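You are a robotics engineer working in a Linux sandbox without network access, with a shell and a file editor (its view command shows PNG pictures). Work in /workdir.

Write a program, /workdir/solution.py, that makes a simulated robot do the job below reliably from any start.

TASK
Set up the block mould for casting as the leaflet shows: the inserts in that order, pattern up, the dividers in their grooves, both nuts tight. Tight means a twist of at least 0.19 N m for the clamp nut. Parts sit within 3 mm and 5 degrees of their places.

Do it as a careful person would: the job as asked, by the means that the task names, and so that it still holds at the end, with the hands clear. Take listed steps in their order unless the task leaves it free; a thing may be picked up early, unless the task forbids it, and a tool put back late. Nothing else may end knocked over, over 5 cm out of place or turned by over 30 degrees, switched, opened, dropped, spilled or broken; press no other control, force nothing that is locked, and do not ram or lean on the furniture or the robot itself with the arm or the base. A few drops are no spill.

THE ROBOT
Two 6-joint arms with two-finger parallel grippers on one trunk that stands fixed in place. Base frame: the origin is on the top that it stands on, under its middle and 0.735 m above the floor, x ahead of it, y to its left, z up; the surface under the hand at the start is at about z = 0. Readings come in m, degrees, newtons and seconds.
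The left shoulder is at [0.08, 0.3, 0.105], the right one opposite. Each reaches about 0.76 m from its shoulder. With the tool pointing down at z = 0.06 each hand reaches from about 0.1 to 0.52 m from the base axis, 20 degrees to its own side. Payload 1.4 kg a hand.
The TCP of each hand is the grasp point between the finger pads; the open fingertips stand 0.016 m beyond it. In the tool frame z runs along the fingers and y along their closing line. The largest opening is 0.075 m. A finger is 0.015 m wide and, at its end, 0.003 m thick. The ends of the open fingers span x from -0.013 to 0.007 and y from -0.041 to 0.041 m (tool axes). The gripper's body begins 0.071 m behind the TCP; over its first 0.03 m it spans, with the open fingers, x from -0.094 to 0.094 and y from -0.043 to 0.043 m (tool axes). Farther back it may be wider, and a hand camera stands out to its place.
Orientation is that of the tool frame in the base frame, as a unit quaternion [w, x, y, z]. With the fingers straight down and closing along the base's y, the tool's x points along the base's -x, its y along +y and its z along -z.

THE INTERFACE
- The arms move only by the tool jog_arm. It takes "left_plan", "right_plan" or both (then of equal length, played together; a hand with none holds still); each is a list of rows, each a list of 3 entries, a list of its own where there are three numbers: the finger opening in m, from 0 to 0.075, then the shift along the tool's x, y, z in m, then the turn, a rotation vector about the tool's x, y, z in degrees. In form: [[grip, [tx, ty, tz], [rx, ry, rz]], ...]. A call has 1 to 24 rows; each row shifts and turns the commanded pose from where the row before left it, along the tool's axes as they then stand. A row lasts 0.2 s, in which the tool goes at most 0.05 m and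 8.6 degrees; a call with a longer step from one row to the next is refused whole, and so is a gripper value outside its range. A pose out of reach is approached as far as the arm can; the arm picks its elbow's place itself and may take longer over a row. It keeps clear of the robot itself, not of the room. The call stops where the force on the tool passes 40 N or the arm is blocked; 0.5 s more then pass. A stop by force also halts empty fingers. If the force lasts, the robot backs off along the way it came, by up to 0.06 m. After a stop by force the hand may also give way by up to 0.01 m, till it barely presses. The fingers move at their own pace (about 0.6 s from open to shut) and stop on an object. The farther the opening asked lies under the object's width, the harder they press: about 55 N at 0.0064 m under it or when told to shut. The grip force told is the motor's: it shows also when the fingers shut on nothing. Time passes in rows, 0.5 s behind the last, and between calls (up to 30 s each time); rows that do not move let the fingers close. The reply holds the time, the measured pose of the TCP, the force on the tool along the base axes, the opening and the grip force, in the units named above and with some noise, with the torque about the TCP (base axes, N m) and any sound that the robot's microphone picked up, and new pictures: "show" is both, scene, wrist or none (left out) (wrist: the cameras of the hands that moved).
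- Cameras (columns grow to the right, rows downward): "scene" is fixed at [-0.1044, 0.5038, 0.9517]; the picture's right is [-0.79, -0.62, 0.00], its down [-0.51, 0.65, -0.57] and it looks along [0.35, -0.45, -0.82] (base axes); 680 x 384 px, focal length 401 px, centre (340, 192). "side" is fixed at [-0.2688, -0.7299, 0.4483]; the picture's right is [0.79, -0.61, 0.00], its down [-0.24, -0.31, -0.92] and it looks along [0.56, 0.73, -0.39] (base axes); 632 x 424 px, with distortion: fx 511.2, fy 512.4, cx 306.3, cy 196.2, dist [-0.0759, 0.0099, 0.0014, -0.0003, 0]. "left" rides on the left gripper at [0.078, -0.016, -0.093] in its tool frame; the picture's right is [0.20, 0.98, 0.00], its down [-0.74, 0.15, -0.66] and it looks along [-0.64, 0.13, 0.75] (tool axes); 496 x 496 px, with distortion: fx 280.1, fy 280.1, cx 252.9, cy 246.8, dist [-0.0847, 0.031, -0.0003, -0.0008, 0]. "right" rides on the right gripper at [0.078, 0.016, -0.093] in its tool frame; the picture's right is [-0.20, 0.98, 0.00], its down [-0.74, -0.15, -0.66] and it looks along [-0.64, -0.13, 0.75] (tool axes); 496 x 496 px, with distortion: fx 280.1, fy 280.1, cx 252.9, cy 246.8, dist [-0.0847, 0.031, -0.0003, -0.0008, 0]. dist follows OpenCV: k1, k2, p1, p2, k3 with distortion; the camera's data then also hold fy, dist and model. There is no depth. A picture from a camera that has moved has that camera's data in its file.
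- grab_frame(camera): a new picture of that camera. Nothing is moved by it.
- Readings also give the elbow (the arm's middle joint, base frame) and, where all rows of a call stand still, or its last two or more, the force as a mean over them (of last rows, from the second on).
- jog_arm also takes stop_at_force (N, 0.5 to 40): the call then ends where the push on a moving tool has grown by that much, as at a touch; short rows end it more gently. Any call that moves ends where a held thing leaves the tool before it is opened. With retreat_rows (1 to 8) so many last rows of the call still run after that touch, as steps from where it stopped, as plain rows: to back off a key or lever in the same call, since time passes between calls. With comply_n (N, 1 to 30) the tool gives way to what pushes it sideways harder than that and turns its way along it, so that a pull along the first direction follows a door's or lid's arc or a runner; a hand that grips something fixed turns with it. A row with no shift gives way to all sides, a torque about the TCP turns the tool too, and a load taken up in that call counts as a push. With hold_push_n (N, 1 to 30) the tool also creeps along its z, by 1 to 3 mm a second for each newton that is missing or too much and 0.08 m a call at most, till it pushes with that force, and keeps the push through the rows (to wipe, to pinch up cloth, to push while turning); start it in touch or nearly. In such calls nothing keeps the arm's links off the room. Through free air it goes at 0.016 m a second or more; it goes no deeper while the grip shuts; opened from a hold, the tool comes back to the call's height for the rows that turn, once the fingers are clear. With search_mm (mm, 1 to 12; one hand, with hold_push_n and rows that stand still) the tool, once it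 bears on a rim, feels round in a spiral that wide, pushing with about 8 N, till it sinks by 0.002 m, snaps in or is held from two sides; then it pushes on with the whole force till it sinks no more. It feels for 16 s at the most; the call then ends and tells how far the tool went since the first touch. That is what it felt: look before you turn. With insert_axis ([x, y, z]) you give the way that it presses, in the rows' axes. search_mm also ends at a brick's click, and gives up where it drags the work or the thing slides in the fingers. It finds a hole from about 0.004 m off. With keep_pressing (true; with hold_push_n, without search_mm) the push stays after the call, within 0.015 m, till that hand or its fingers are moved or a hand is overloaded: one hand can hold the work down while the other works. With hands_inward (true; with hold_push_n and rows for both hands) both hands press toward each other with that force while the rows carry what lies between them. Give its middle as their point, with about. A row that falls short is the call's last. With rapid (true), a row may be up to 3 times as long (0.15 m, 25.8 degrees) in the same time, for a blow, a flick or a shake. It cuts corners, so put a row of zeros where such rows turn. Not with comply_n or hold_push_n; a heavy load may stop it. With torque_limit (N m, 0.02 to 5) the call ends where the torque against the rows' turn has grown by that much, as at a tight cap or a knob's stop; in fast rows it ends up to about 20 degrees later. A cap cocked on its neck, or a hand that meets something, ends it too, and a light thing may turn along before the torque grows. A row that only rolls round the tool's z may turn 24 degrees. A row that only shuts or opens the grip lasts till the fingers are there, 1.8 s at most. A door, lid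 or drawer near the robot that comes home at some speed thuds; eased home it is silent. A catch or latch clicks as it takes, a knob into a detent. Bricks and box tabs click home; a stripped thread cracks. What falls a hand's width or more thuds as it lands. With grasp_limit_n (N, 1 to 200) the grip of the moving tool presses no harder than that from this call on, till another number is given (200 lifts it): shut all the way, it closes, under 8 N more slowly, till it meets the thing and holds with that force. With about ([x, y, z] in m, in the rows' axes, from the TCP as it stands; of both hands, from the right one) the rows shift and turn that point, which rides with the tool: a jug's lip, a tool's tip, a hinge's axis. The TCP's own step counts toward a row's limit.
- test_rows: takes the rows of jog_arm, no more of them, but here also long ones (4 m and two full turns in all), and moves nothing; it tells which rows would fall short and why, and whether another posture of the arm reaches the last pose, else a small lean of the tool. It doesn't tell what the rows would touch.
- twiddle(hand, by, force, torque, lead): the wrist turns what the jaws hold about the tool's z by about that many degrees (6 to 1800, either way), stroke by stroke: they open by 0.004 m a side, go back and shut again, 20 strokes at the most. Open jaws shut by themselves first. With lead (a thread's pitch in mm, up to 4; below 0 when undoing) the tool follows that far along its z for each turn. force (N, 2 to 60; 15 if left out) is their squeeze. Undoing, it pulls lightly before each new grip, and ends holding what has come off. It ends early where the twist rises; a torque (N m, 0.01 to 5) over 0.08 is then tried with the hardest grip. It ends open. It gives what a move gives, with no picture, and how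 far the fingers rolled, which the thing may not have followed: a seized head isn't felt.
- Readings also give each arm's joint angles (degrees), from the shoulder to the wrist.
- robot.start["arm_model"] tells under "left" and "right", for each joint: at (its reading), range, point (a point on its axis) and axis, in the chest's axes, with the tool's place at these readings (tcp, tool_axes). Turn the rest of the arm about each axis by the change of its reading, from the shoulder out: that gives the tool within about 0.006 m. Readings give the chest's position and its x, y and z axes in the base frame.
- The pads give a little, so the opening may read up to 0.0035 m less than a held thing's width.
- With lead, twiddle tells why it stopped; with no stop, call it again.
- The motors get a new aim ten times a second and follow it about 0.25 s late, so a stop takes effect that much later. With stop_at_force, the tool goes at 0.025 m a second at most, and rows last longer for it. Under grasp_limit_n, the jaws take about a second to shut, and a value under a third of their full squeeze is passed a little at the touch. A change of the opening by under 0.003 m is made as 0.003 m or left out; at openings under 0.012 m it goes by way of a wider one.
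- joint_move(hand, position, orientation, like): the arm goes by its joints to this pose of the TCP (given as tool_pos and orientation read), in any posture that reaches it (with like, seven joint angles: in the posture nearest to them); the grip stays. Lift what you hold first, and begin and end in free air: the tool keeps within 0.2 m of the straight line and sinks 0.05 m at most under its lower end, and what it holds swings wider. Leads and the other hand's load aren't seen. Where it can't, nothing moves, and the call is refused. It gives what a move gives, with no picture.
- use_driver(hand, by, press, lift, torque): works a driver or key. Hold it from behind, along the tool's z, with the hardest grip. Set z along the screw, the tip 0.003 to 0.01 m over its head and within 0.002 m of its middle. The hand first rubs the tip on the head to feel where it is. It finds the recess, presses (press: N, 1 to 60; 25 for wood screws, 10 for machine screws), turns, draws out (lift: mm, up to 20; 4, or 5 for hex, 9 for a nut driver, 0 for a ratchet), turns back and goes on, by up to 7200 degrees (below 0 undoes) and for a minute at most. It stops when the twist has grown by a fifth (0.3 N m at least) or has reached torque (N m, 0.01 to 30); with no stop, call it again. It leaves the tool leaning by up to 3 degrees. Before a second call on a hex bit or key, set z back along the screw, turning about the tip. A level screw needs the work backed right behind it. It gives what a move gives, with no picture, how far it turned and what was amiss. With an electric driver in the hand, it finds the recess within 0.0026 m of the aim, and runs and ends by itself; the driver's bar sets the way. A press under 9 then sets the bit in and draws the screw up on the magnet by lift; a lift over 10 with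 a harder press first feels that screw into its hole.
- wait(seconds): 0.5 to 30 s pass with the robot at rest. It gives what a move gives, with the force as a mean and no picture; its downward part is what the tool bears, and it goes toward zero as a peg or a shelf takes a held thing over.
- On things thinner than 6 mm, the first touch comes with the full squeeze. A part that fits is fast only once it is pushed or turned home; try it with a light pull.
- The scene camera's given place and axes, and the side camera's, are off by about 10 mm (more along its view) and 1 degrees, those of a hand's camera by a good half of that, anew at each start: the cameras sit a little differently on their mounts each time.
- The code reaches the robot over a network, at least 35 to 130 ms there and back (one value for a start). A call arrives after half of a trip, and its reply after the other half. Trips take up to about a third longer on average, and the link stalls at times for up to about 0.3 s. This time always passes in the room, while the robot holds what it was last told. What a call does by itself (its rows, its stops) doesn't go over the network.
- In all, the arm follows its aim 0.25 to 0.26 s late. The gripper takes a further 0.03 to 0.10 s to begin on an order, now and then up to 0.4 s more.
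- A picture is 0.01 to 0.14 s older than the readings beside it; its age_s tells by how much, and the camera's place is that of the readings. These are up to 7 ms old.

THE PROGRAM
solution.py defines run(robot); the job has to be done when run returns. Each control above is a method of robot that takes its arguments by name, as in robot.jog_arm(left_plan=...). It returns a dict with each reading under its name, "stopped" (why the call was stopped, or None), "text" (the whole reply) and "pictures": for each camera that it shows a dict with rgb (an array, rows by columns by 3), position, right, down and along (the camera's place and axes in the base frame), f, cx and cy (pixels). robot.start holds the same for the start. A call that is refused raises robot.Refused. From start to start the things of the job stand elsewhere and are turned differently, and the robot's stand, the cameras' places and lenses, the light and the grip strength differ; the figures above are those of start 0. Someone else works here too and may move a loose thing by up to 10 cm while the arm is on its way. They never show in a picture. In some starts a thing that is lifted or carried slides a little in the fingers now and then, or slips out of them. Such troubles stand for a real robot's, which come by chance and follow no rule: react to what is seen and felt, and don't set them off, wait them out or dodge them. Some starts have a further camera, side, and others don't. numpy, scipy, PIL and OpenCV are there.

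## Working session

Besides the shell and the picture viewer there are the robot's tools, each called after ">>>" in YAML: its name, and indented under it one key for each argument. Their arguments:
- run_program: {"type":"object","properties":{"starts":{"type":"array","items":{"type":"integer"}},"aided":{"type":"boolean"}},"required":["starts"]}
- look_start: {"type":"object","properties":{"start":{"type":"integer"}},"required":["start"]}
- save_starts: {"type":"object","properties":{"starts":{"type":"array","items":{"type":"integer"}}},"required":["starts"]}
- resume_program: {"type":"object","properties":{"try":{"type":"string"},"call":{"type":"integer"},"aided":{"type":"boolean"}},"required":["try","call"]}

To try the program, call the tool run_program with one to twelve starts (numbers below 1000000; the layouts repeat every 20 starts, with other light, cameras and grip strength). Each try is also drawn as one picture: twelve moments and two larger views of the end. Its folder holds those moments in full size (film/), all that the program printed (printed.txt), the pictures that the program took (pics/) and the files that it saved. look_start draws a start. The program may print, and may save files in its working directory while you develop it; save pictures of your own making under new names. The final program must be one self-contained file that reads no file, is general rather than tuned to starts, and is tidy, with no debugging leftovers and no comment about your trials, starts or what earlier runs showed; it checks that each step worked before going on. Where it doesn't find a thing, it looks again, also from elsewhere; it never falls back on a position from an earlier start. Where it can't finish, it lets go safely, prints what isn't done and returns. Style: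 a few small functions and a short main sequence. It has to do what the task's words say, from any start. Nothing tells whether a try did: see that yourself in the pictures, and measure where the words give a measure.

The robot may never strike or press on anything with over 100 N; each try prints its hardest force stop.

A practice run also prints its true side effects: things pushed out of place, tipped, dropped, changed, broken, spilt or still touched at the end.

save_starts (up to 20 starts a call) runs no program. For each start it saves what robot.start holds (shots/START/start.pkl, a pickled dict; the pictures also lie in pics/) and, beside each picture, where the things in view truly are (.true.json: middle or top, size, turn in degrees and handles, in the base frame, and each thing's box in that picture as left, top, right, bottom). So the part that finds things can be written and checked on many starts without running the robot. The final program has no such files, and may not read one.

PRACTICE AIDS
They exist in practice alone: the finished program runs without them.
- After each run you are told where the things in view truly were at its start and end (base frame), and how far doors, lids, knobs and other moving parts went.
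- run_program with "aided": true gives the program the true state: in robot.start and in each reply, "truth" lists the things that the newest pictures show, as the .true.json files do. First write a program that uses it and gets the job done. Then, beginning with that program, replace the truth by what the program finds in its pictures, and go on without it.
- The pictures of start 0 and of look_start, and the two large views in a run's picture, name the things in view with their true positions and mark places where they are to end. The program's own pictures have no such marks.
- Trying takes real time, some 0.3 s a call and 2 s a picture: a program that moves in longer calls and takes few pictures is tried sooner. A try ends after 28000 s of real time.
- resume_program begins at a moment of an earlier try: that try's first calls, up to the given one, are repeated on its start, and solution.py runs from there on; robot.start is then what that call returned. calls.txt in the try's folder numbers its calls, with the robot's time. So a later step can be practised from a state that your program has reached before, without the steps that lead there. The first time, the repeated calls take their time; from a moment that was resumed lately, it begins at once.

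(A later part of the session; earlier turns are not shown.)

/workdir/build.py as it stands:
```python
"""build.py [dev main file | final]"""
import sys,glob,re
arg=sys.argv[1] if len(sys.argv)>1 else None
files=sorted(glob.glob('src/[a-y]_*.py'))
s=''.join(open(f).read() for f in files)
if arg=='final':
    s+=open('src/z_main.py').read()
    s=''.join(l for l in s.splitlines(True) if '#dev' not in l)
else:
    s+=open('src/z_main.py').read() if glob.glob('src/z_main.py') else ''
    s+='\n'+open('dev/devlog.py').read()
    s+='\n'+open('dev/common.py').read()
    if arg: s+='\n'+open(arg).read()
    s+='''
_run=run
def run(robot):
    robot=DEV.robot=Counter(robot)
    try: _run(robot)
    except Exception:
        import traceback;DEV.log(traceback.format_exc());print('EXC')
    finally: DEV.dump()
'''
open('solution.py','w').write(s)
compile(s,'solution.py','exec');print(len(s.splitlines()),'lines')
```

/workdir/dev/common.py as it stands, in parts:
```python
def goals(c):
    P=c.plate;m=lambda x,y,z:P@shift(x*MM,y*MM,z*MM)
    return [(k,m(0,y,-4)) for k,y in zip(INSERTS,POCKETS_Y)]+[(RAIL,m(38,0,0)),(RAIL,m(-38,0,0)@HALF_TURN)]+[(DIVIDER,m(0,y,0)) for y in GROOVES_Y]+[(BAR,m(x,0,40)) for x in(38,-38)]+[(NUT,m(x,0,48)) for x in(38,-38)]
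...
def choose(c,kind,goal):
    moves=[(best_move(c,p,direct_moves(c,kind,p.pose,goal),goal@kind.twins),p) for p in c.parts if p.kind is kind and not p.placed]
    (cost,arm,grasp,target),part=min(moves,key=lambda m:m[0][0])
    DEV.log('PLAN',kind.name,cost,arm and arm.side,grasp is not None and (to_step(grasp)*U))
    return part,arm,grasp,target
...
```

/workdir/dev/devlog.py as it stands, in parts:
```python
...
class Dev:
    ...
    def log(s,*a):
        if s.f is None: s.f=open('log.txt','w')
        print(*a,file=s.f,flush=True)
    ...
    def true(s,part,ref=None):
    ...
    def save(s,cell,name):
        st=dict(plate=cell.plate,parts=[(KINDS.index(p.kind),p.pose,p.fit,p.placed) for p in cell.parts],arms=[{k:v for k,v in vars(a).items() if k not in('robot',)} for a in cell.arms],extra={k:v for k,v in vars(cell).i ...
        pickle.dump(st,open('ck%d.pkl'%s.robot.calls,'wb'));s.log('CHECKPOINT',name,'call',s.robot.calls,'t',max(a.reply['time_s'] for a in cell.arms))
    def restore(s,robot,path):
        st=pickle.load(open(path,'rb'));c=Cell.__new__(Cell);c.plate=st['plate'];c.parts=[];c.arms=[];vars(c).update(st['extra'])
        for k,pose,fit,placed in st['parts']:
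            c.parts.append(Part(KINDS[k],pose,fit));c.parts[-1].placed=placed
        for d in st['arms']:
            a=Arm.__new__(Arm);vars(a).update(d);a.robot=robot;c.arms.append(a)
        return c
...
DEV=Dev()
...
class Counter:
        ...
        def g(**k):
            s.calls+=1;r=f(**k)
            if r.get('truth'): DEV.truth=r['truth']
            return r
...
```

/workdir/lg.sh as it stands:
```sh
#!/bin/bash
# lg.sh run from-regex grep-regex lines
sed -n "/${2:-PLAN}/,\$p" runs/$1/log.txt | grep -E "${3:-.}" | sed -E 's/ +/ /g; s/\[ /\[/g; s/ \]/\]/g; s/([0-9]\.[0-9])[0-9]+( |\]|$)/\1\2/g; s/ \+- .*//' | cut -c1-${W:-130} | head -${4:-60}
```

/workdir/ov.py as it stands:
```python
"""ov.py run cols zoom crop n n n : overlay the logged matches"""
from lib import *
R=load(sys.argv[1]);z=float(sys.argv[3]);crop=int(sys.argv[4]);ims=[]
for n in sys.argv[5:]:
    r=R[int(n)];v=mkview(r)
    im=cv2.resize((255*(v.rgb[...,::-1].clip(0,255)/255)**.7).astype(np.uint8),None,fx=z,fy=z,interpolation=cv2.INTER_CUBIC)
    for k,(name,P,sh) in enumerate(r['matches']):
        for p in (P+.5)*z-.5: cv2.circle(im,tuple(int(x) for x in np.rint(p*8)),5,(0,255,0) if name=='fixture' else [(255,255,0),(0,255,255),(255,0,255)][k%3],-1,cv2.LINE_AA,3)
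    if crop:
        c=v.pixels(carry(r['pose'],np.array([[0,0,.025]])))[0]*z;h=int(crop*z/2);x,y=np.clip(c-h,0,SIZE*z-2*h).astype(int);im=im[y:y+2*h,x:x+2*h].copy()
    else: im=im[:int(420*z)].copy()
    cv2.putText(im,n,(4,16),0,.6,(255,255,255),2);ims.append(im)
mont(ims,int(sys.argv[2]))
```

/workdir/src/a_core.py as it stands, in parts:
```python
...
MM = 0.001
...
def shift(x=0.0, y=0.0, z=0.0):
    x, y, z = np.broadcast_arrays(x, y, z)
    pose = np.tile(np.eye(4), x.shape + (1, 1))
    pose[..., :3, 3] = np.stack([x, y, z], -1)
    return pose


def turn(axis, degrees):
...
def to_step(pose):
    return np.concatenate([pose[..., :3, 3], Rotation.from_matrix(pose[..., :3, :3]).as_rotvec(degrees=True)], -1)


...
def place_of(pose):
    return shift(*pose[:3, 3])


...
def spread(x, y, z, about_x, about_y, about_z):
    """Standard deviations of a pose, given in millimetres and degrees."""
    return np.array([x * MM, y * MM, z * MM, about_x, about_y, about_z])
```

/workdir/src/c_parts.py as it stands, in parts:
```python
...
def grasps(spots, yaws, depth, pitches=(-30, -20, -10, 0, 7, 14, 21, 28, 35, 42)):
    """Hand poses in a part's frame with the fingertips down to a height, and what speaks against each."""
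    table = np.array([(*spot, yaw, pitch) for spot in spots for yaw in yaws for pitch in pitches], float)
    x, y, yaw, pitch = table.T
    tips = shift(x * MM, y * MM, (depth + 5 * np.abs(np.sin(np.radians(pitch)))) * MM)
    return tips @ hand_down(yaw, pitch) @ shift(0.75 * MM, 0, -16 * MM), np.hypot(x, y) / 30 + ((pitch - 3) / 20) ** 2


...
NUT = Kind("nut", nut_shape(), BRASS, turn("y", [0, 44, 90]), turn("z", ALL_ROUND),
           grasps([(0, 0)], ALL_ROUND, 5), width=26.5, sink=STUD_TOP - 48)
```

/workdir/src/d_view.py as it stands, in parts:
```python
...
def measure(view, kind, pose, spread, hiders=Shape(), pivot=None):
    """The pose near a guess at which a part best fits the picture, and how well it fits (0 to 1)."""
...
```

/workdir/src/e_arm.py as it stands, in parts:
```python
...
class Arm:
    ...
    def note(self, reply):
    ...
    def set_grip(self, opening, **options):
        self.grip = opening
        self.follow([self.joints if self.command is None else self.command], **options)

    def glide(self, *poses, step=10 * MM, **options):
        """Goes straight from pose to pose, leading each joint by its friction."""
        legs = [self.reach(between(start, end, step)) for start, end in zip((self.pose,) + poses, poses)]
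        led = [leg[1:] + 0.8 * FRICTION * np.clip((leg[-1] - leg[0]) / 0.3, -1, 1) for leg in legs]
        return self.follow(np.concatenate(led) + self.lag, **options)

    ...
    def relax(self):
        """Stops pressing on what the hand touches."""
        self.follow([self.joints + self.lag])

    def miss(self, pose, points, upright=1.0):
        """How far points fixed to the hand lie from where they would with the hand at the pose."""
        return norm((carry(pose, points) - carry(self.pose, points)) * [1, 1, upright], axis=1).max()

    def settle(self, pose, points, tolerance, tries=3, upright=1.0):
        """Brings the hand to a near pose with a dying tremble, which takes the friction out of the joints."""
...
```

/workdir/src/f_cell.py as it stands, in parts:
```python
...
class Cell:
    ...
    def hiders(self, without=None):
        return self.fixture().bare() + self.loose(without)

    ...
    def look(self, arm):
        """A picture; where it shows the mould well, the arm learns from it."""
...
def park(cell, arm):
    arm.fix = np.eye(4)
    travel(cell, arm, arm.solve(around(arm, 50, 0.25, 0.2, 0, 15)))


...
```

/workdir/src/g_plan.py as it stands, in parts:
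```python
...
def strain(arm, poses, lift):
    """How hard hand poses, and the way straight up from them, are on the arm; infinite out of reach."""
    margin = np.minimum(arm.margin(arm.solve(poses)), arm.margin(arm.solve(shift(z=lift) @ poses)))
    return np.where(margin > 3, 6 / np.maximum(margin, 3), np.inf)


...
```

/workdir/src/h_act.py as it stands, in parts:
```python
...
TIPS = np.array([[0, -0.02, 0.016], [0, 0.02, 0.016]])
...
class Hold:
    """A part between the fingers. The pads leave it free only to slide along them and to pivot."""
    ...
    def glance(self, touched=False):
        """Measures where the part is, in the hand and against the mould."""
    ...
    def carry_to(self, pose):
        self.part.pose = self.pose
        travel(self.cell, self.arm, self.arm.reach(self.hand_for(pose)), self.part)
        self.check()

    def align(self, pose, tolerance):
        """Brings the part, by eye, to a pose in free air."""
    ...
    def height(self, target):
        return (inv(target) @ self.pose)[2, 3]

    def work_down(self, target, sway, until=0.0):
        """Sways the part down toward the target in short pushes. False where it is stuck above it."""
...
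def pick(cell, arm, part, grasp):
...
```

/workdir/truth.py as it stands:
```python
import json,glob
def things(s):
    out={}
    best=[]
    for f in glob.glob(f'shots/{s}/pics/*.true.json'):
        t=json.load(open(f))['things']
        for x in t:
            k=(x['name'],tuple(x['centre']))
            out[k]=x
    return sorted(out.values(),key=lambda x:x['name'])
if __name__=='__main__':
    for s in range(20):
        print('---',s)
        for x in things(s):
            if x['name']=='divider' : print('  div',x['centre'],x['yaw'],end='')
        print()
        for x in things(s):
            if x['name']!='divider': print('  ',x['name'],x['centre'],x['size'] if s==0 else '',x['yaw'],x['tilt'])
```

View /workdir/start0/pics/000_scene.png

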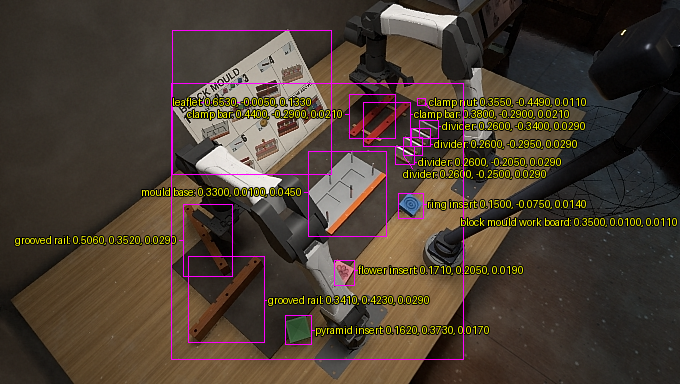

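```bash
cd /workdir && ls runs runs/013_start18 | head -80; grep CHECKPOINT runs/013_start18/log.txt; cat dev/s1.py; cat tfind.py tplan.py; ls shots/0 shots/0/pics
```

```text
runs:
002_start3
003_start0
004_start0
005_start0
005_start21
006_start0
007_start0
008_start0
008_start1
008_start12
008_start15
008_start7
008_start8
009_start3
010_start10
010_start17
010_start18
010_start3
011_start0
011_start10
011_start17
011_start18
011_start3
012_start17
012_start18
012_start3
013_start0
013_start17
013_start18
013_start3

runs/013_start18:
calls.txt
ck130.pkl
ck168.pkl
ck22.pkl
ck223.pkl
ck255.pkl
ck285.pkl
ck313.pkl
ck348.pkl
ck380.pkl
ck45.pkl
ck67.pkl
ck91.pkl
film
film.png
log.txt
pics
printed.txt
solution.py
truth.pkl
v000.png
v001.png
v002.png
v003.png
v004.png
v005.png
v006.png
v007.png
v008.png
v009.png
v010.png
v011.png
v012.png
v013.png
v014.png
v015.png
v016.png
v017.png
v018.png
v019.png
v020.png
v021.png
v022.png
v023.png
v024.png
v025.png
v026.png
CHECKPOINT setup call 22 t 37.7
CHECKPOINT placed flower insert call 45 t 69.3
CHECKPOINT placed pyramid insert call 67 t 98.9
CHECKPOINT placed ring insert call 91 t 137.9
CHECKPOINT placed rail call 130 t 212.7
CHECKPOINT placed rail call 168 t 286.9
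CHECKPOINT placed divider call 223 t 390.0
CHECKPOINT placed divider call 255 t 444.4
CHECKPOINT placed divider call 285 t 499.6
CHECKPOINT placed divider call 313 t 546.4
CHECKPOINT placed clamp bar call 348 t 616.0
CHECKPOINT placed clamp bar call 380 t 676.9
def goto(A,pose):
    q=A.solve(pose)
    if A.margin(q)<0: DEV.log('unreachable',q);return False
    A.follow([q]);return True
def around(A,az,r,z,yaw,pitch): return shift(*A.foot)@turn('z',az*A.outward)@shift(r,0,z)@hand_down(yaw*A.outward,pitch)
def run(robot):
    t0=time.time()
    base=[t for t in robot.start['truth'] if t['name']=='mould base'][0]['centre']
    P=shift(base[0],base[1],PLATE_TOP);B=PLATE.at(P)
    pickle.dump(robot.start['truth'],open('truth.pkl','wb'))
    arms=[Arm(robot,s) for s in('left','right')]
    for A in arms: goto(A,around(A,50,.25,.2,0,15))
    for A in arms:
        DEV.tag='survey'
        for a in [(100,.24,.16,-75,10),(60,.24,.16,-75,10),(20,.24,.16,-75,10),(-20,.24,.16,-75,10),(-55,.24,.16,-75,10),(-45,.34,.22,0,22),(0,.34,.22,0,22),(45,.34,.22,0,22)]:
            if goto(A,around(A,*a)): A.picture()
        DEV.tag='calib'
        d=P[:2,3]-A.foot;az=np.degrees(np.arctan2(d[1],d[0]))
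        for k,(yaw,pitch,dist,aim) in enumerate([(0,20,.27,30),(55,15,.23,30),(-55,15,.23,30),(0,35,.2,25),(25,5,.17,35),(-25,25,.18,8),(0,20,.22,0)]):
            H=hand_down(az+yaw,pitch)
            ray=H@turn('y',-aim)
            cam=P@shift(*(-dist*ray[:3,2]))
            T=cam@H@inv(place_of(A.plain_mount))
            if T[2,3]<.115: T[2,3]=.115
            if not goto(A,T): continue
            if k==6: A.grip=.03;A.follow([A.command]*4)
            v=A.picture()
            m=Match(v,B,v.camera,spread(8,8,8,3,3,3) if len(A.sightings)<2 else spread(5,5,5,2,2,2))
            cam=inv(m.motion)@v.camera
            DEV.log(A.side,k,m.count,round(m.share,2),'pred err',to_step(inv(A.pose)@inv(m.motion)@A.pose)*U)
            if m.share>.7: A.learn(cam);v.rec['true_camera']=cam;A.fix=np.eye(4)
        DEV.log('errors',A.errors[:9],A.errors[9:15]*U,A.errors[15:]*1e3)
        A.grip=.075
        goto(A,around(A,-20,.25,.2,0,15));goto(A,around(A,50,.25,.2,0,15))
    DEV.log('real',time.time()-t0,A.reply['time_s'])
from lib import *
DB=pickle.load(open('db.pkl','rb'))
KN={'flower insert':INSERTS[0],'pyramid insert':INSERTS[1],'ring insert':INSERTS[2],'grooved rail':RAIL,'clamp bar':BAR,'clamp nut':NUT}
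for run in sys.argv[1:]:
    run='008_start'+run
    tr=pickle.load(open(f'runs/{run}/truth.pkl','rb'));b=[t for t in tr if t['name']=='mould base'][0]['centre'];P=shift(b[0],b[1],PLATE_TOP)
    res={};t0=time.time()
    for r in DB:
        if r['run']!=run or r['tag']!='survey': continue
        v=mkview(r,r['best']);v.chroma-=[.03,-.06]
        for n,k in KN.items():
            for pose,fit in find(v,k,P):
                c=(pose@k.middle)[:3,3];ts=[t for t in tr if t['name']==n];t=min(ts,key=lambda t:norm(c-t['centre']))
                e=(c-t['centre'])*1e3;yaw=np.degrees(np.arctan2(pose[1,0],pose[0,0]))
                per={RAIL:360,BAR:180}.get(k,90);dy=(yaw-t['yaw']-90+per/2)%per-per/2
                res.setdefault((n,tuple(t['centre']),t['tilt']),[]).append((fit,'v%d f%.2f e%.0f,%.0f,%.0f y%.0f t%.0f'%(r['n'],fit,*e,dy if k is not NUT else 0,tilt_of(pose))))
    print(run,time.time()-t0)
    for t in tr:
        if t['name'] in KN: print(' ',t['name'][:7],t['tilt'],' | '.join(x[1] for x in sorted(res.get((t['name'],tuple(t['centre']),t['tilt']),[]),reverse=True)))
from lib import *
from truth import things
KN={'flower insert':INSERTS[0],'pyramid insert':INSERTS[1],'ring insert':INSERTS[2],'grooved rail':RAIL,'clamp bar':BAR,'clamp nut':NUT,'divider':DIVIDER}
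def truth_cell(s,tr=None):
    class Rb: start=pickle.load(open('shots/%d/start.pkl'%s,'rb'))
    c=Cell(Rb);tr=tr or things(s)
    b=[t for t in tr if t['name']=='mould base'][0]['centre'];c.plate=shift(b[0],b[1],PLATE_TOP)
    for t in tr:
        if t['name'] in KN:
            k=KN[t['name']];c.parts.append(Part(k,shift(*t['centre'])@turn('z',t['yaw']+(-90 if k is RAIL else 90))@(turn('y',t['tilt']) if k is NUT else np.eye(4))@inv(k.middle)))
    return c
def goals(c):
    P=c.plate;m=lambda x,y,z:P@shift(x*MM,y*MM,z*MM)
    return [(k,m(0,y,-4)) for k,y in zip(INSERTS,POCKETS_Y)]+[(RAIL,m(38,0,0)),(RAIL,m(-38,0,0)@HALF_TURN)]+[(DIVIDER,m(0,y,0)) for y in GROOVES_Y]+[(BAR,m(x,0,40)) for x in(38,-38)]+[(NUT,m(x,0,48)) for x in(38,-38)]
if __name__=='__main__':
  for s in range(20):
    c=truth_cell(s);o=[]
    for k,G in goals(c):
        r=[]
        for p in [p for p in c.parts if p.kind is k]:
            best=None
            for A in c.arms:
                ok=(A.margin(A.solve(p.pose@k.grasps))>3)&(A.margin(A.solve(shift(z=.03)@p.pose@k.grasps))>0)
                T=G@k.twins[:,None]@k.grasps
                ok=ok&(A.margin(A.solve(T))>3)&(A.margin(A.solve(shift(z=k.sink+.006)@T))>3)
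                if ok.any():
                    cst=np.where(ok,k.awkward,99).min()
                    if best is None or cst<best[0]: best=(cst,A.side[0])
            r.append('--' if best is None else '%s%.0f'%(best[1],best[0]))
        o.append(k.name[:3]+':'+','.join(r))
    print(s,round(c.plate[0,3]*100),round(c.plate[1,3]*100),' '.join(o))
shots/0:
pics
start.pkl

shots/0/pics:
000_left.json
000_left.png
000_left.true.json
000_right.json
000_right.png
000_right.true.json
000_scene.json
000_scene.png
000_scene.true.json
000_side.json
000_side.png
000_side.true.json
```

```bash
cd /workdir && cp -r src bak/src_2010 && cat > dev/n1.py <<'EOF'
def txt(r): return ' / '.join(l for l in r['text'].splitlines() if not l.startswith(('left_','right_','time_s','chest','truth')))[:700]
def nuts(): return [(t['centre'],t['yaw'],t['tilt']) for t in DEV.truth if t['name']=='clamp nut']
def run(robot):
    c=DEV.restore(robot,'/workdir/runs/013_start18/ck380.pkl')
    for A in c.arms: A.note(robot.start)
    DEV.log([ (p.kind.name,p.middle) for p in c.parts if not p.placed],c.plate[:3,3])
    for A in c.arms: park(c,A)
    for kind,goal in goals(c)[11:]:
        part,arm,grasp,target=choose(c,kind,goal)
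        hold=pick(c,arm,part,grasp)
        hold.glance()
        hold.carry_to(shift(z=kind.sink+13*MM)@target)
        hold.align(shift(z=kind.sink+4*MM)@target,.7*MM)
        DEV.save(c,'aligned')
        DEV.log('aligned',DEV.true(part,target))
        hold.work_down(target,spread(.7,.7,0,0,0,0),until=kind.sink)
        hold.glance(True)
        DEV.log('down',DEV.true(part,target))
        for k in range(6):
            r=robot.twiddle(hand=arm.side,by=720,lead=1.0,torque=0.3,force=15);arm.note(r);arm.command=None
            DEV.log('TW',r['time_s'],r['stopped'],txt(r),to_step(inv(target)@hold.pose)*U,arm.opening)
            c.look(arm);DEV.log(nuts())
            if r['stopped']: break
        arm.set_grip(.04);arm.glide(shift(z=.04)@arm.pose);part.placed=True;part.pose=target
        park(c,arm)
EOF
python3 build.py dev/n1.py; tail -5 runs/013_start18/calls.txt | cut -c1-200
```

```text
1200 lines
376 673.9 s jog_arm
377 674.6 s jog_arm
378 675.6 s jog_arm
379 676.9 s jog_arm
380 677.0 s grab_frame
```

>>> resume_program:
  try: "013_start18"
  call: 380
  aided: true

```text
start 18: the program ran to its end; ended at 943 s after 60 calls; force stops 0; side effects: none; picture: runs/014_start18/film.png
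truly, at the start (base frame, m): flower insert middle [0.245, 0.142, 0.019], turned -133.0 degrees; pyramid insert middle [0.235, 0.307, 0.019], turned 173.0 degrees; ring insert middle [0.249, 0.032, 0.019], turned -107.0 degrees; grooved rail middle [0.402, 0.255, 0.029], turned -89.0 degrees; clamp bar middle [0.43, -0.34, 0.021], turned -91.0 degrees; grooved rail middle [0.503, 0.225, 0.029], turned 54.0 degrees; clamp bar middle [0.49, -0.34, 0.021], turned -89.0 degrees; divider middle [0.31, -0.255, 0.029], turned -90.0 degrees; divider middle [0.31, -0.3, 0.029], turned -90.0 degrees; divider middle [0.31, -0.345, 0.029], turned -90.0 degrees; divider middle [0.31, -0.39, 0.029], turned -90.0 degrees; clamp nut middle [0.179, -0.131, 0.008], turned -146.0 degrees; clamp nut middle [0.375, -0.387, 0.017], turned 150.0 degrees; block mould work board middle [0.4, -0.04, 0.011], turned -90.0 degrees; mould base middle [0.38, -0.04, 0.045], turned -90.0 degrees; leaflet middle [0.711, -0.063, 0.133], turned -89.0 degrees
truly, at the end (base frame, m): flower insert middle [0.381, 0.016, 0.027], turned -180.0 degrees; pyramid insert middle [0.381, -0.04, 0.027], turned 90.0 degrees; ring insert middle [0.381, -0.096, 0.027], turned -90.0 degrees; grooved rail middle [0.417, -0.04, 0.042], turned 90.0 degrees; clamp bar middle [0.418, -0.04, 0.066], turned 90.0 degrees; grooved rail middle [0.344, -0.04, 0.042], turned -90.0 degrees; clamp bar middle [0.343, -0.04, 0.066], turned 90.0 degrees; divider middle [0.38, 0.044, 0.042], turned -90.0 degrees; divider middle [0.381, -0.012, 0.042], turned -90.0 degrees; divider middle [0.381, -0.068, 0.042], turned -90.0 degrees; divider middle [0.38, -0.124, 0.042], turned -90.0 degrees; clamp nut middle [0.419, -0.04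, 0.083], turned -123.0 degrees; clamp nut middle [0.343, -0.04, 0.082], turned -72.0 degrees
```

```bash
cd /workdir && W=420 ./lg.sh 014_start18 PLAN "PLAN|TW|pick fit|closed|held|aligned|down|\[\(|CHECK|off" 90
```

```text
PLAN nut 2.6 right [4.4 -1.1 21.5 -175.3 23.0 21.5]
 pick fit 0.8 TRUE [-0. -2.2 1.4] tilt 0 dyaw -0.0
 closed 0.0 53.4 [-0.0 0. 0.1 0. -0.1 -0.]
 held fit 0.6 0.6 [-0.8 -0.0 -0.1 0.0 0.1 -0.] TRUE [0.9 -2.4 1.5] tilt 1 dyaw 7.9
 held fit 0.6 0.5 [-0.6 -0.0 -0.2 0.0 -0.1 -0.0] TRUE [-2.8 -2.4 0.6] tilt 4 dyaw 8.2
 off [0.5 -4.1 14.8 -0.8 -0.2 0.8] 6.1
 held fit 0.6 0.6 [-0.6 -0.1 -0.2 0. 0.0 -0.] TRUE [-2.1 -2.1 0.4] tilt 4 dyaw 8.3
 off [2.6 0.0 -0.9 0.2 -0.3 -0.3] 2.7
 held fit 0.7 0.7 [-0.7 -0.0 -0.1 0.0 0.0 -0.] TRUE [-2.1 -1.8 -0.3] tilt 4 dyaw 9.1
 off [0.1 0.2 -0.1 0.2 -0.4 -0.1] 0.2
CHECKPOINT aligned call 21 t 720.8
aligned TRUE [-2. -2. 15.5] tilt 4 dyaw 9.0
 down 0 [-1.6 0.5 7.6 0.1 0.2 -0.0] [1.3, 1.6, 1.0]
 held fit 0.7 0.7 [-0.6 -0.1 -0.2 0. 0.1 -0.] TRUE [-1.0 -1.2 0.0] tilt 5 dyaw 9.0
down TRUE [0. 0. 7.5] tilt 5 dyaw 9.0
TW 797.3 the grip shut on nothing fingers rolled: 270.0 / strokes: 3 / stopped: the grip shut on nothing [2.5 -1.8 20.4 20.8 -6.2 91.2] 0.0
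[([0.419, -0.04, 0.0], -123.0, 0), ([0.375, -0.387, 0.0], 150.0, 0)]
PLAN nut 2.7 right [0.7 -2.6 21.4 -139.2 106.8 8.5]
 pick fit 0.8 TRUE [-2.4 -0.8 2.2] tilt 0 dyaw -0.1
 closed 0.0 54.1 [-0.2 -0. 1.5 -0. 0.0 -0.]
 held fit 0.6 0.6 [-0.3 -0.1 1.5 0. 0.0 -0.] TRUE [-1.9 -1.5 2.3] tilt 0 dyaw -5.5
 held fit 0.4 0.4 [-0.4 -0.1 1.6 0.0 0.2 -0.] TRUE [0.0 -1.8 1.0] tilt 5 dyaw -4.7
 off [1.5 0.3 11.4 0.7 -0.5 -0.2] 3.8
 held fit 0.4 0.4 [0.5 0.0 2.5 0. 0.2 0.] TRUE [1.2 -0.8 0.2] tilt 7 dyaw -7.2
 off [-0.5 -1.1 -0.7 0.0 0.0 0.1] 1.3
 held fit 0.3 0.4 [0.5 0.1 2.5 0.0 0.0 0.] TRUE [0.6 -1.5 0.2] tilt 7 dyaw -7.0
 off [-0.7 -0.2 0.2 0.4 0.2 -0.0] 0.8
CHECKPOINT aligned call 50 t 842.8
aligned TRUE [0. -1. 16.5] tilt 7 dyaw -7.0
 down 0 [-0.0 -0.3 10.4 0.0 0.1 -0.0] [-1.0, -1.0, -1.3]
 down 0 [-1.4 0.3 7.2 0.1 0.5 0.0] [-1.6, -1.1, -0.4]
 held fit 0.4 0.4 [0.7 0.0 2.5 0.0 -1.0 -0.] TRUE [0.3 -1.0 0.3] tilt 7 dyaw -7.0
down TRUE [0. 0. 8.5] tilt 7 dyaw -7.0
TW 932.8 the grip shut on nothing fingers rolled: 640.0 / strokes: 5 / stopped: the grip shut on nothing [-3.3 -0.0 -7.5 2.7 -6.9 81.8] 0.0
[([0.419, -0.04, 0.0], -123.0, 0), ([0.343, -0.04, 0.0], -74.0, 0)]
```

View /workdir/runs/014_start18/film.png

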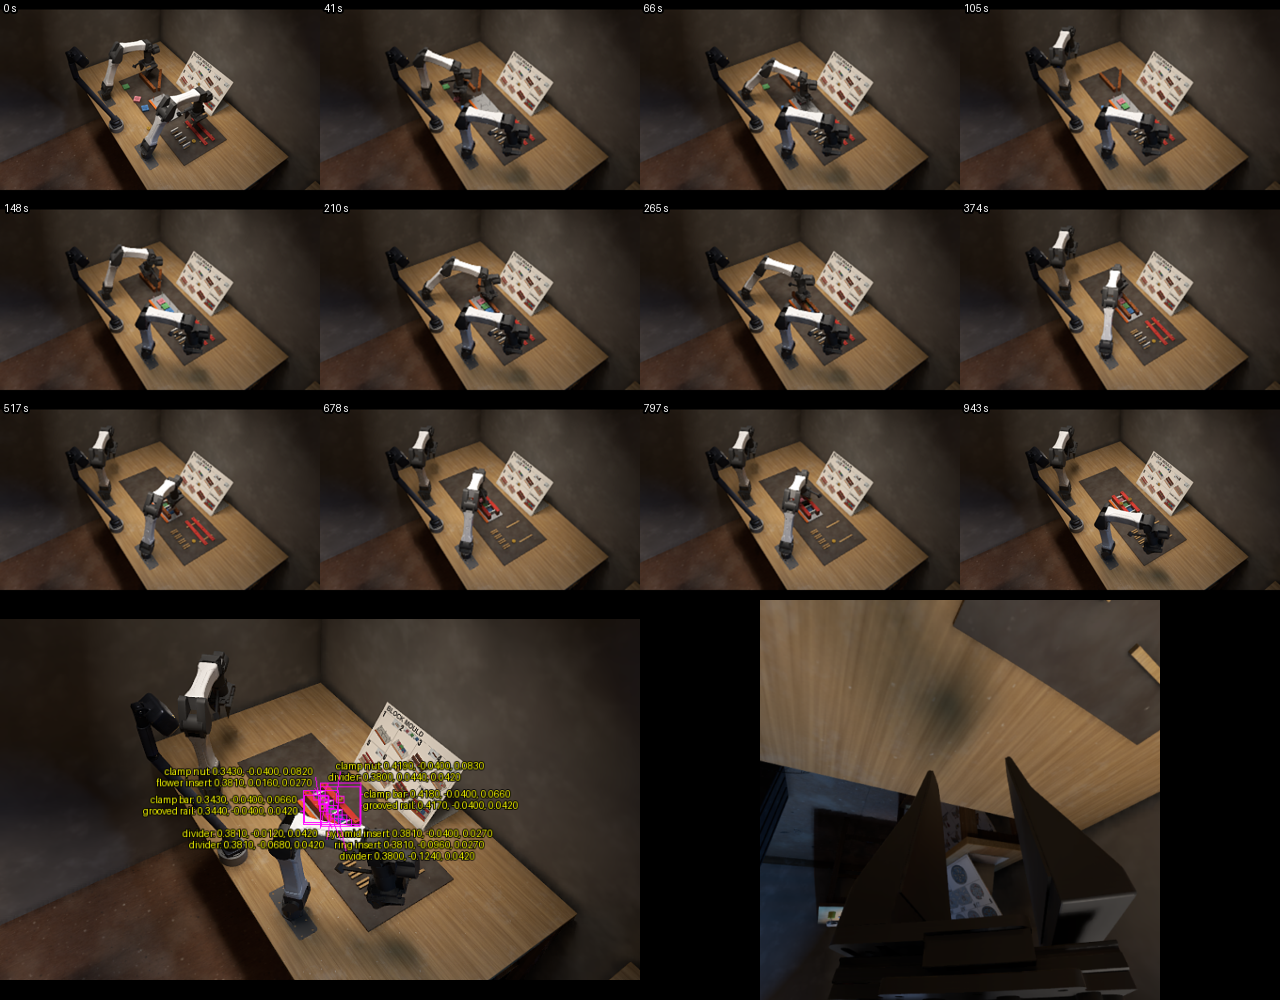

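```bash
cd /workdir && sed -n '378,404p' runs/014_start18/calls.txt | tr '\n' ';'; ls runs/014_start18/*.pkl; cat > dev/n2.py <<'EOF'
def txt(r): return ' / '.join(l for l in r['text'].splitlines() if not l.startswith(('left_','right_','time_s','chest','truth')))[:300]
def nuts(g): 
    t=min([t for t in DEV.truth if t['name']=='clamp nut'],key=lambda t:norm(g[:3,3]-t['centre']));b=[t for t in DEV.truth if t['name']=='mould base']
    return 'nut z %d yaw %d tilt %s'%(t['centre'][2]*1e3,t['yaw'],t['tilt'])+(' base %s %s'%((np.array(b[0]['centre'][:2])*1e3).round(),b[0]['yaw']) if b else '')
def stroke_for(cell,arm,goal):
    bearing=np.degrees(np.arctan2(*(goal[:2,3]-arm.foot)[::-1]))
    best=None
    for pitch in (0,7,14,21,28):
        hands=goal@grasps([(0,0)],bearing+np.arange(60,-61,-10),3.5,[pitch])[0]
        ok=np.isfinite(strain(arm,hands,20*MM))
        lab,n=ndimage.label(ok)
        DEV.log(pitch,ok*1)
        if n:
            run=hands[lab==np.bincount(lab)[1:].argmax()+1]
            if best is None or len(run)>len(best)+1: best=run
    return best
def run(robot):
    c=DEV.restore(robot,'/workdir/runs/014_start18/ck21.pkl')
    for A in c.arms: A.note(robot.start)
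    arm=c.arms[1];goal=goals(c)[11][1];part=min([p for p in c.parts if p.kind is NUT],key=lambda p:norm(p.middle-goal[:3,3]))
    grasp=inv(part.pose)@arm.pose
    hold=Hold(c,arm,part,grasp)
    target=place_of(goal)@inv(place_of(part.pose))@part.pose;target=place_of(goal)@turn('z',np.degrees(np.arctan2(part.pose[1,0],part.pose[0,0])))
    hold.work_down(target,spread(.7,.7,0,0,0,0),until=12*MM)
    hold.glance(True);DEV.log('down',hold.height(target),nuts(goal))
    arm.relax();arm.set_grip(.036);c.look(arm);DEV.log('released',nuts(goal))
    way=stroke_for(c,arm,goal);h=hold.height(target)
    arm.glide(shift(z=.018)@arm.pose);arm.glide(shift(z=h+.018)@way[0])
    M=lambda: 'M %s F %s'%(arm.reply['right_moment'],arm.reply['right_contact_force'])
    for k in range(22):
        v=c.look(arm)
        pose,fit=measure(v,NUT,shift(z=h)@goal,spread(.5,.5,2,.3,.3,.1),c.hiders(part));h=(inv(goal)@pose)[2,3]
        DEV.log('STROKE',k,'h %.1f fit %.2f'%(h*1e3,fit),nuts(goal),'t',arm.reply['time_s'])
        W=shift(z=h)@way
        if arm.miss(W[0],TIPS)>3*MM: arm.glide(W[0])
        arm.settle(W[0],TIPS,1.5*MM,2)
        e0=to_step(inv(W[0])@arm.pose)*U
        arm.set_grip(0.,grasp_limit_n=25)
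        DEV.log('  shut',e0,to_step(inv(W[0])@arm.pose)*U,round(arm.opening*1e3,1),M())
        ok=arm.glide(*W[1:],step=20*MM,torque_limit=0.2)
        i=np.argmin([norm(to_step(inv(w)@arm.pose)[3:]) for w in W])
        c.look(arm)
        DEV.log('  turned',ok,i,to_step(inv(W[i])@arm.pose)*U,round(arm.opening*1e3,1),M(),nuts(goal),txt(arm.reply))
        if not ok: DEV.save(c,'stopped');break
        arm.set_grip(.036)
        arm.glide(*W[:i][::-1],step=20*MM)
EOF
python3 build.py dev/n2.py
```

```text
378 675.6 s jog_arm;379 676.9 s jog_arm;380 677.0 s grab_frame;381 677.9 s jog_arm;382 682.5 s jog_arm;383 689.2 s jog_arm;384 690.5 s jog_arm;385 690.5 s grab_frame;386 691.5 s jog_arm;387 692.6 s jog_arm;388 696.6 s jog_arm;389 700.5 s jog_arm;390 701.5 s jog_arm;391 702.6 s jog_arm;392 702.6 s grab_frame;393 704.0 s jog_arm;394 707.0 s jog_arm;395 707.0 s grab_frame;396 708.4 s jog_arm;397 712.4 s jog_arm;398 716.3 s jog_arm;399 716.4 s grab_frame;400 720.8 s jog_arm;401 720.8 s grab_frame;402 723.3 s jog_arm;403 723.3 s grab_frame;404 797.3 s twiddle;runs/014_start18/ck21.pkl
runs/014_start18/ck50.pkl
runs/014_start18/views.pkl
1221 lines
```

>>> resume_program:
  try: "014_start18"
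  call: 401
  aided: true

```text
start 18: the program ran to its end; ended at 1091 s after 153 calls; force stops 0; side effects: mould nut0 is still touched; picture: runs/015_start18/film.png
truly, at the start (base frame, m): flower insert middle [0.245, 0.142, 0.019], turned -133.0 degrees; pyramid insert middle [0.235, 0.307, 0.019], turned 173.0 degrees; ring insert middle [0.249, 0.032, 0.019], turned -107.0 degrees; grooved rail middle [0.402, 0.255, 0.029], turned -89.0 degrees; clamp bar middle [0.43, -0.34, 0.021], turned -91.0 degrees; grooved rail middle [0.503, 0.225, 0.029], turned 54.0 degrees; clamp bar middle [0.49, -0.34, 0.021], turned -89.0 degrees; divider middle [0.31, -0.255, 0.029], turned -90.0 degrees; divider middle [0.31, -0.3, 0.029], turned -90.0 degrees; divider middle [0.31, -0.345, 0.029], turned -90.0 degrees; divider middle [0.31, -0.39, 0.029], turned -90.0 degrees; clamp nut middle [0.179, -0.131, 0.008], turned -146.0 degrees; clamp nut middle [0.375, -0.387, 0.017], turned 150.0 degrees; block mould work board middle [0.4, -0.04, 0.011], turned -90.0 degrees; mould base middle [0.38, -0.04, 0.045], turned -90.0 degrees; leaflet middle [0.711, -0.063, 0.133], turned -89.0 degrees
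truly, at the end (base frame, m): flower insert middle [0.379, 0.016, 0.027], turned 180.0 degrees; pyramid insert middle [0.379, -0.041, 0.027], turned 90.0 degrees; ring insert middle [0.379, -0.097, 0.027], turned -90.0 degrees; grooved rail middle [0.415, -0.041, 0.042], turned 90.0 degrees; clamp bar middle [0.417, -0.041, 0.066], turned 90.0 degrees; grooved rail middle [0.342, -0.041, 0.042], turned -90.0 degrees; clamp bar middle [0.341, -0.04, 0.066], turned 90.0 degrees; divider middle [0.378, 0.043, 0.042], turned -90.0 degrees; divider middle [0.379, -0.013, 0.042], turned -90.0 degrees; divider middle [0.379, -0.069, 0.042], turned -90.0 degrees; divider middle [0.378, -0.124, 0.042], turned -90.0 degrees; clamp nut middle [0.417, -0.041, 0.078], turned 114.0 degrees; clamp nut middle [0.375, -0.387, 0.017], turned 150.0 degrees; mould base middle [0.379, -0.041, 0.045], turned -90.0 degrees; block mould work board middle [0.4, -0.04, 0.011], turned -90.0 degrees; leaflet middle [0.711, -0.063, 0.133], turned -89.0 degrees
```

```bash
cd /workdir && W=260 ./lg.sh 015_start18 . "^[0-9]|STROKE|turned|shut|down|released|CHECK" 90
```

```text
 down 0 [-1.8 0.5 8.3 0.1 0.2 -0.0] [1.7, 0.8, 0.4]
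 down 0 [-1.9 0.4 7.1 0.0 0.5 0.0] [0.5, 0.1, 5.3]
down 0.0 nut z 85 yaw 144 tilt 5 base [380. -40.] -90.0
released nut z 84 yaw 144 tilt 0 base [380. -40.] -90.0
0 [0 0 0 0 0 0 0 0 0 0 0 0 0]
7 [0 0 1 1 1 1 1 1 1 1 1 0 0]
14 [1 1 1 1 1 1 1 1 1 1 1 1 1]
21 [1 1 1 1 1 1 1 1 1 1 1 1 1]
28 [1 1 1 1 1 1 1 1 1 1 1 1 1]
STROKE 0 h 7.9 fit 0.5 nut z 84 yaw 144 tilt 0 base [380. -40.] -90.0 t 731.8
 shut [-0.9 -0.0 -2.6 0.0 -0.1 -0.0] [-2.1 -1.0 -1.9 0.4 -0.2 -0.2] 26.4 M [-0.06, 0.24, 0.0] F [1.7, 2.0, 1.4]
 turned True 12 [0.8 1.2 -1.7 -1.3 -0.4 0.4] 26.1 M [0.04, -0.04, 0.0] F [-1.5, -1.1, 0.4] nut z 84 yaw 26 tilt 0 base [380. -40.] -90.0 right joints allow a turn about the tool's z of: [50.0, -180.0]
STROKE 1 h 7.0 fit 0.4 nut z 84 yaw 26 tilt 0 base [380. -40.] -90.0 t 755.0
 shut [0.3 -0.6 0.5 0.0 0.1 -0.0] [-1.0 -0.6 0.6 0.1 -0.0 -0.3] 24.6 M [0.04, -0.02, -0.0] F [-0.8, -1.7, -0.2]
 turned True 12 [2.0 1.2 -0.0 -1.0 -0.5 0.3] 24.6 M [-0.03, -0.09, 0.0] F [-1.9, -3.5, -0.5] nut z 83 yaw -92 tilt 0 base [380. -40.] -90.0 right joints allow a turn about the tool's z of: [50.0, -180.0]
STROKE 2 h 6.8 fit 0.3 nut z 83 yaw -92 tilt 0 base [380. -40.] -90.0 t 777.5
 shut [-0.7 0.2 -0. 0.0 -0.0 -0.0] [-1.2 -1.0 0.2 0.3 -0.0 -0.2] 26.1 M [0.02, 0.03, 0.0] F [1.8, -0.6, 0.1]
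 turned True 12 [0.9 1.1 -0.0 -1.3 -0.2 0.0] 26.1 M [-0.17, 0.15, 0.0] F [0.1, -0.1, 0.6] nut z 83 yaw 147 tilt 0 base [380. -40.] -90.0 right joints allow a turn about the tool's z of: [50.0, -180.0]
STROKE 3 h 7.2 fit 0.4 nut z 83 yaw 146 tilt 0 base [380. -40.] -90.0 t 795.6
 shut [-0.3 -1.1 1.8 0.0 0.1 -0.0] [-0.2 -1.4 1.6 0.0 0.1 -0.0] 26.1 M [-0.02, 0.09, -0.0] F [0.5, 0.4, 0.7]
 turned True 12 [1.8 1.1 1.5 -0.8 0.2 0.1] 25.8 M [-0.05, -0.01, 0.0] F [-1.5, -1.3, -0.7] nut z 83 yaw 29 tilt 0 base [380. -40.] -90.0 right joints allow a turn about the tool's z of: [50.0, -180.0]
STROKE 4 h 6.6 fit 0.4 nut z 83 yaw 29 tilt 0 base [380. -40.] -90.0 t 817.2
 shut [-1.1 0.2 -1.2 -0.0 -0.1 0.0] [-1.3 -1.6 -0.6 0.3 -0.1 -0.1] 24.6 M [0.01, 0.09, -0.0] F [2.6, 0.0, 0.9]
 turned True 12 [0.8 1.0 -0.3 -1.2 -0.6 0.1] 24.6 M [-0.23, 0.11, 0.0] F [0.4, -0.5, 1.0] nut z 82 yaw -91 tilt 0 base [380. -40.] -90.0 right joints allow a turn about the tool's z of: [50.0, -180.0]
STROKE 5 h 5.9 fit 0.4 nut z 82 yaw -92 tilt 0 base [380. -40.] -90.0 t 838.8
 shut [-0.6 -0.2 0.2 0.0 -0.2 -0.1] [-0.6 -1.3 0.1 0.4 -0.0 -0.2] 26.1 M [0.0, 0.02, -0.0] F [1.2, 0.1, 0.9]
 turned True 12 [1.0 1.1 -0.1 -1.1 -0.2 0.1] 26.1 M [-0.16, 0.09, 0.0] F [-0.1, 0.5, 1.1] nut z 82 yaw 148 tilt 0 base [380. -40.] -90.0 right joints allow a turn about the tool's z of: [50.0, -190.0]
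STROKE 6 h 6.1 fit 0.3 nut z 82 yaw 148 tilt 0 base [380. -40.] -90.0 t 857.2
 shut [-0.5 -0.7 0.0 0.0 -0. 0.0] [-1.3 -1.2 0.3 0.3 0.0 -0.0] 26.1 M [-0.02, 0.11, -0.0] F [3.0, 1.0, 0.1]
 turned True 12 [0.6 1.2 0.3 -0.4 0.1 0.7] 25.8 M [0.09, -0.06, -0.0] F [-2.0, -2.7, 0.4] nut z 82 yaw 31 tilt 0 base [380. -40.] -90.0 right joints allow a turn about the tool's z of: [50.0, -190.0]
STROKE 7 h 5.9 fit 0.4 nut z 82 yaw 31 tilt 0 base [380. -40.] -90.0 t 875.7
 shut [0.1 0.5 0.6 -0.2 0.0 0.1] [-0.2 -1.5 0.6 0.3 0.0 -0.0] 24.6 M [-0.01, 0.02, 0.0] F [0.2, 1.0, -0.4]
 turned True 12 [1.0 1.2 0.6 -0.5 -0.2 0.2] 24.6 M [0.09, -0.03, 0.0] F [-0.6, -0.3, 0.4] nut z 81 yaw -91 tilt 0 base [380. -40.] -90.0 right joints allow a turn about the tool's z of: [50.0, -180.0]
STROKE 8 h 4.6 fit 0.4 nut z 81 yaw -91 tilt 0 base [380. -40.] -90.0 t 897.5
 shut [0.1 -1.1 0.0 0.0 0.0 0.0] [-0.2 -1.1 0.0 0.1 0.1 -0.1] 26.1 M [-0.04, 0.07, 0.0] F [0.5, 0.1, 0.1]
 turned True 12 [1.7 1.2 -0.2 -0.8 -0.2 0.2] 26.1 M [-0.16, 0.19, 0.0] F [-0.7, -1.4, 0.2] nut z 81 yaw 148 tilt 0 base [380. -40.] -90.0 right joints allow a turn about the tool's z of: [50.0, -180.0]
STROKE 9 h 4.9 fit 0.3 nut z 81 yaw 148 tilt 0 base [380. -40.] -90.0 t 915.9
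 shut [-0.2 -0.8 -1.0 -0.4 0.4 -0.3] [-0.5 -2.0 -1.0 -0.2 0.5 -0.6] 26.1 M [-0.01, 0.01, -0.0] F [-0.3, -0.1, 0.0]
 turned True 12 [0.9 1.2 -1.0 -1. -0.1 0.3] 25.8 M [-0.18, 0.04, 0.0] F [-1.3, -1.5, -0.4] nut z 81 yaw 30 tilt 0 base [380. -40.] -90.0 right joints allow a turn about the tool's z of: [50.0, -190.0]
STROKE 10 h 4.6 fit 0.4 nut z 81 yaw 30 tilt 0 base [380. -40.] -90.0 t 929.6
 shut [-0.7 -0.8 -0.6 -0.2 0.3 -0.2] [-1.8 -1.0 -0.9 -0.1 0.4 -0.5] 24.6 M [0.03, -0.07, 0.0] F [-3.6, -2.2, -0.5]
 turned True 12 [0.7 1.2 -1.2 -0.7 -0.3 0.4] 24.6 M [0.03, -0.05, 0.0] F [-2.5, -2.3, 0.1] nut z 80 yaw -92 tilt 0 base [380. -40.] -90.0 right joints allow a turn about the tool's z of: [50.0, -190.0]
STROKE 11 h 3.9 fit 0.4 nut z 80 yaw -92 tilt 0 base [380. -40.] -90.0 t 943.3
 shut [-0.3 0.7 -0.1 -0.2 -0.0 0.0] [-0.2 -1.5 0.1 0.3 0.0 -0.1] 26.1 M [0.0, -0.05, -0.0] F [1.0, -0.2, 0.3]
 turned True 12 [0.8 1.3 0.4 -0.7 -0.4 0.3] 26.1 M [0.04, -0.01, 0.0] F [-1.8, -1.7, -0.3] nut z 80 yaw 148 tilt 0 base [380. -40.] -90.0 right joints allow a turn about the tool's z of: [50.0, -180.0]
STROKE 12 h 3.8 fit 0.3 nut z 80 yaw 148 tilt 0 base [380. -40.] -90.0 t 964.9
 shut [-0.5 -0.2 0.6 0.0 0.0 -0.1] [-0.5 -1.5 0.5 0.2 0.0 -0.2] 26.1 M [-0.02, 0.04, -0.0] F [0.3, 0.9, 0.9]
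 turned True 12 [0.8 1.2 0.9 -0.1 0.7 0.3] 25.8 M [0.14, -0.01, 0.0] F [-2.0, -3.0, -0.6] nut z 80 yaw 30 tilt 0 base [379. -40.] -90.0 right joints allow a turn about the tool's z of: [50.0, -180.0]
STROKE 13 h 3.8 fit 0.4 nut z 80 yaw 30 tilt 0 base [379. -40.] -90.0 t 982.6
 shut [0.2 -0.0 1.3 -0.1 0.3 0.1] [-0.1 -1.0 1.4 0.2 0.1 0.0] 24.6 M [-0.1, -0.08, 0.0] F [-0.4, -0.9, 0.0]
 turned True 12 [1.6 1.3 1.1 -0.3 0.0 0.2] 24.6 M [-0.2, 0.25, 0.0] F [-0.3, -1.8, 0.5] nut z 79 yaw -91 tilt 0 base [379. -40.] -90.0 right joints allow a turn about the tool's z of: [50.0, -180.0]
STROKE 14 h 2.6 fit 0.4 nut z 79 yaw -91 tilt 0 base [379. -40.] -90.0 t 1000.2
 shut [0.1 0.2 0.5 -0.0 0.1 0.1] [-0.3 -1.4 0.3 0.3 0.1 0.0] 26.1 M [0.02, -0.15, 0.0] F [-1.6, -0.9, 0.1]
 turned True 12 [0.9 1.4 0.3 -0.2 0.6 0.3] 26.1 M [-0.13, 0.13, 0.0] F [-1.6, -1.5, 0.3] nut z 79 yaw 148 tilt 0 base [379. -40.] -90.0 right joints allow a turn about the tool's z of: [50.0, -180.0]
STROKE 15 h 2.3 fit 0.4 nut z 79 yaw 148 tilt 0 base [379. -40.] -90.0 t 1018.4
 shut [-0.0 -0.5 -0.1 -0.0 -0.2 0.1] [-0.8 -1.2 -0.3 0.1 -0.1 -0.0] 26.1 M [0.01, -0.01, 0.0] F [-1.1, 0.1, 0.2]
 turned True 12 [1.5 1.2 -0.2 -0.6 0.1 0.1] 25.8 M [-0.09, 0.01, 0.0] F [-0.3, 0.2, 1.2] nut z 79 yaw 32 tilt 0 base [379. -40.] -90.0 right joints allow a turn about the tool's z of: [50.0, -180.0]
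STROKE 16 h 2.0 fit 0.4 nut z 79 yaw 31 tilt 0 base [379. -40.] -90.0 t 1035.8
 shut [0.0 -0.3 2.1 -0.0 0.0 -0.0] [-0.1 -0.6 2.0 0.0 0.2 -0.0] 24.6 M [0.0, -0.1, 0.0] F [0.3, 0.1, -0.6]
 turned True 12 [2.3 1.3 1.9 -0.4 0.0 0.2] 24.6 M [-0.18, 0.22, 0.0] F [-0.2, -1.0, 0.9] nut z 78 yaw -91 tilt 0 base [379. -40.] -90.0 right joints allow a turn about the tool's z of: [50.0, -190.0]
STROKE 17 h 2.2 fit 0.4 nut z 78 yaw -91 tilt 0 base [379. -40.] -90.0 t 1058.0
 shut [-0.8 -0.4 -0.6 -0.0 0.0 0.1] [-0.8 -1.5 -0.7 0.0 -0.1 0.1] 26.1 M [-0.04, 0.02, 0.0] F [0.1, -1.6, 0.4]
 turned True 12 [0.1 1.4 -0.0 -0.1 -0.0 0.1] 26.1 M [-0.19, 0.11, 0.0] F [-1.8, -0.5, 0.2] nut z 78 yaw 149 tilt 0 base [379. -40.] -90.0 right joints allow a turn about the tool's z of: [50.0, -190.0]
STROKE 18 h 1.7 fit 0.4 nut z 78 yaw 149 tilt 0 base [379. -40.] -90.0 t 1075.5
 shut [0.5 -0.7 2.3 -0.1 0.1 0.0] [0.5 -1.0 1.9 0.1 0.2 -0.0] 26.1 M [-0.04, 0.19, -0.0] F [1.7, 3.1, 1.7]
 turned False 5 [0.6 0.1 1.6 -0.1 0.3 -0.6] 24.6 M [-0.15, -0.11, -0.0] F [-0.5, -0.6, 0.9] nut z 78 yaw 114 tilt 0 base [379. -41.] -90.0 right joints allow a turn about the tool's z of: [130.0, -110.0] / stopped in row 12 (right hand): the torque grew by the
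CHECKPOINT stopped call 153 t 1091.0
```

```bash
cd /workdir && grep -E "turned|shut" runs/015_start18/log.txt | sed -E 's/.*M (\[[^]]*\]).*/\1/' | tr '\n' ' '; tail -4 runs/015_start18/log.txt; tail -3 runs/015_start18/calls.txt; python3 ov.py 015_start18 3 2.5 170 2 4 12 37 38 39
```

```text
[-0.06, 0.24, 0.02] [0.04, -0.04, 0.06] [0.04, -0.02, -0.03] [-0.03, -0.09, 0.04] [0.02, 0.03, 0.01] [-0.17, 0.15, 0.08] [-0.02, 0.09, -0.01] [-0.05, -0.01, 0.04] [0.01, 0.09, -0.02] [-0.23, 0.11, 0.0] [0.0, 0.02, -0.02] [-0.16, 0.09, 0.03] [-0.02, 0.11, -0.01] [0.09, -0.06, -0.01] [-0.01, 0.02, 0.02] [0.09, -0.03, 0.09] [-0.04, 0.07, 0.02] [-0.16, 0.19, 0.02] [-0.01, 0.01, -0.03] [-0.18, 0.04, 0.03] [0.03, -0.07, 0.03] [0.03, -0.05, 0.03] [0.0, -0.05, -0.01] [0.04, -0.01, 0.05] [-0.02, 0.04, -0.04] [0.14, -0.01, 0.04] [-0.1, -0.08, 0.02] [-0.2, 0.25, 0.05] [0.02, -0.15, 0.04] [-0.13, 0.13, 0.01] [0.01, -0.01, 0.0] [-0.09, 0.01, 0.01] [0.0, -0.1, 0.03] [-0.18, 0.22, 0.03] [-0.04, 0.02, 0.03] [-0.19, 0.11, 0.07] [-0.04, 0.19, -0.01] [-0.15, -0.11, -0.08]   jog right 24 {'torque_limit': 0.2} F [-0.5, -0.6, 0.9] t 1091.0 | stopped in row 12 (right hand): the torque grew by the amount asked; the commanded pose is now the measured one right joints allow a turn about the tool's z of: [130.0, -110.0] / stopped in row 12 (right hand): the torque grew by the amount asked; the commanded pose is now the measured one
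   v39 fixture n480 0.66 [-0.97 -0.33  0.41 -0.13 -0.48 -0.67] +- [0.05 0.07 0.08 0.09 0.11 0.04]
  turned False 5 [ 0.63  0.15  1.69 -0.16  0.39 -0.63] 24.6 M [-0.15, -0.11, -0.08] F [-0.5, -0.6, 0.9] nut z 78 yaw 114 tilt 0 base [379. -41.] -90.0 right joints allow a turn about the tool's z of: [130.0, -110.0] / stopped in row 12 (right hand): the torque grew by the amount asked; the commanded pose is now the measured one
CHECKPOINT stopped call 153 t 1091.0
552 1085.0 s jog_arm
553 1091.0 s jog_arm
554 1091.0 s grab_frame
```

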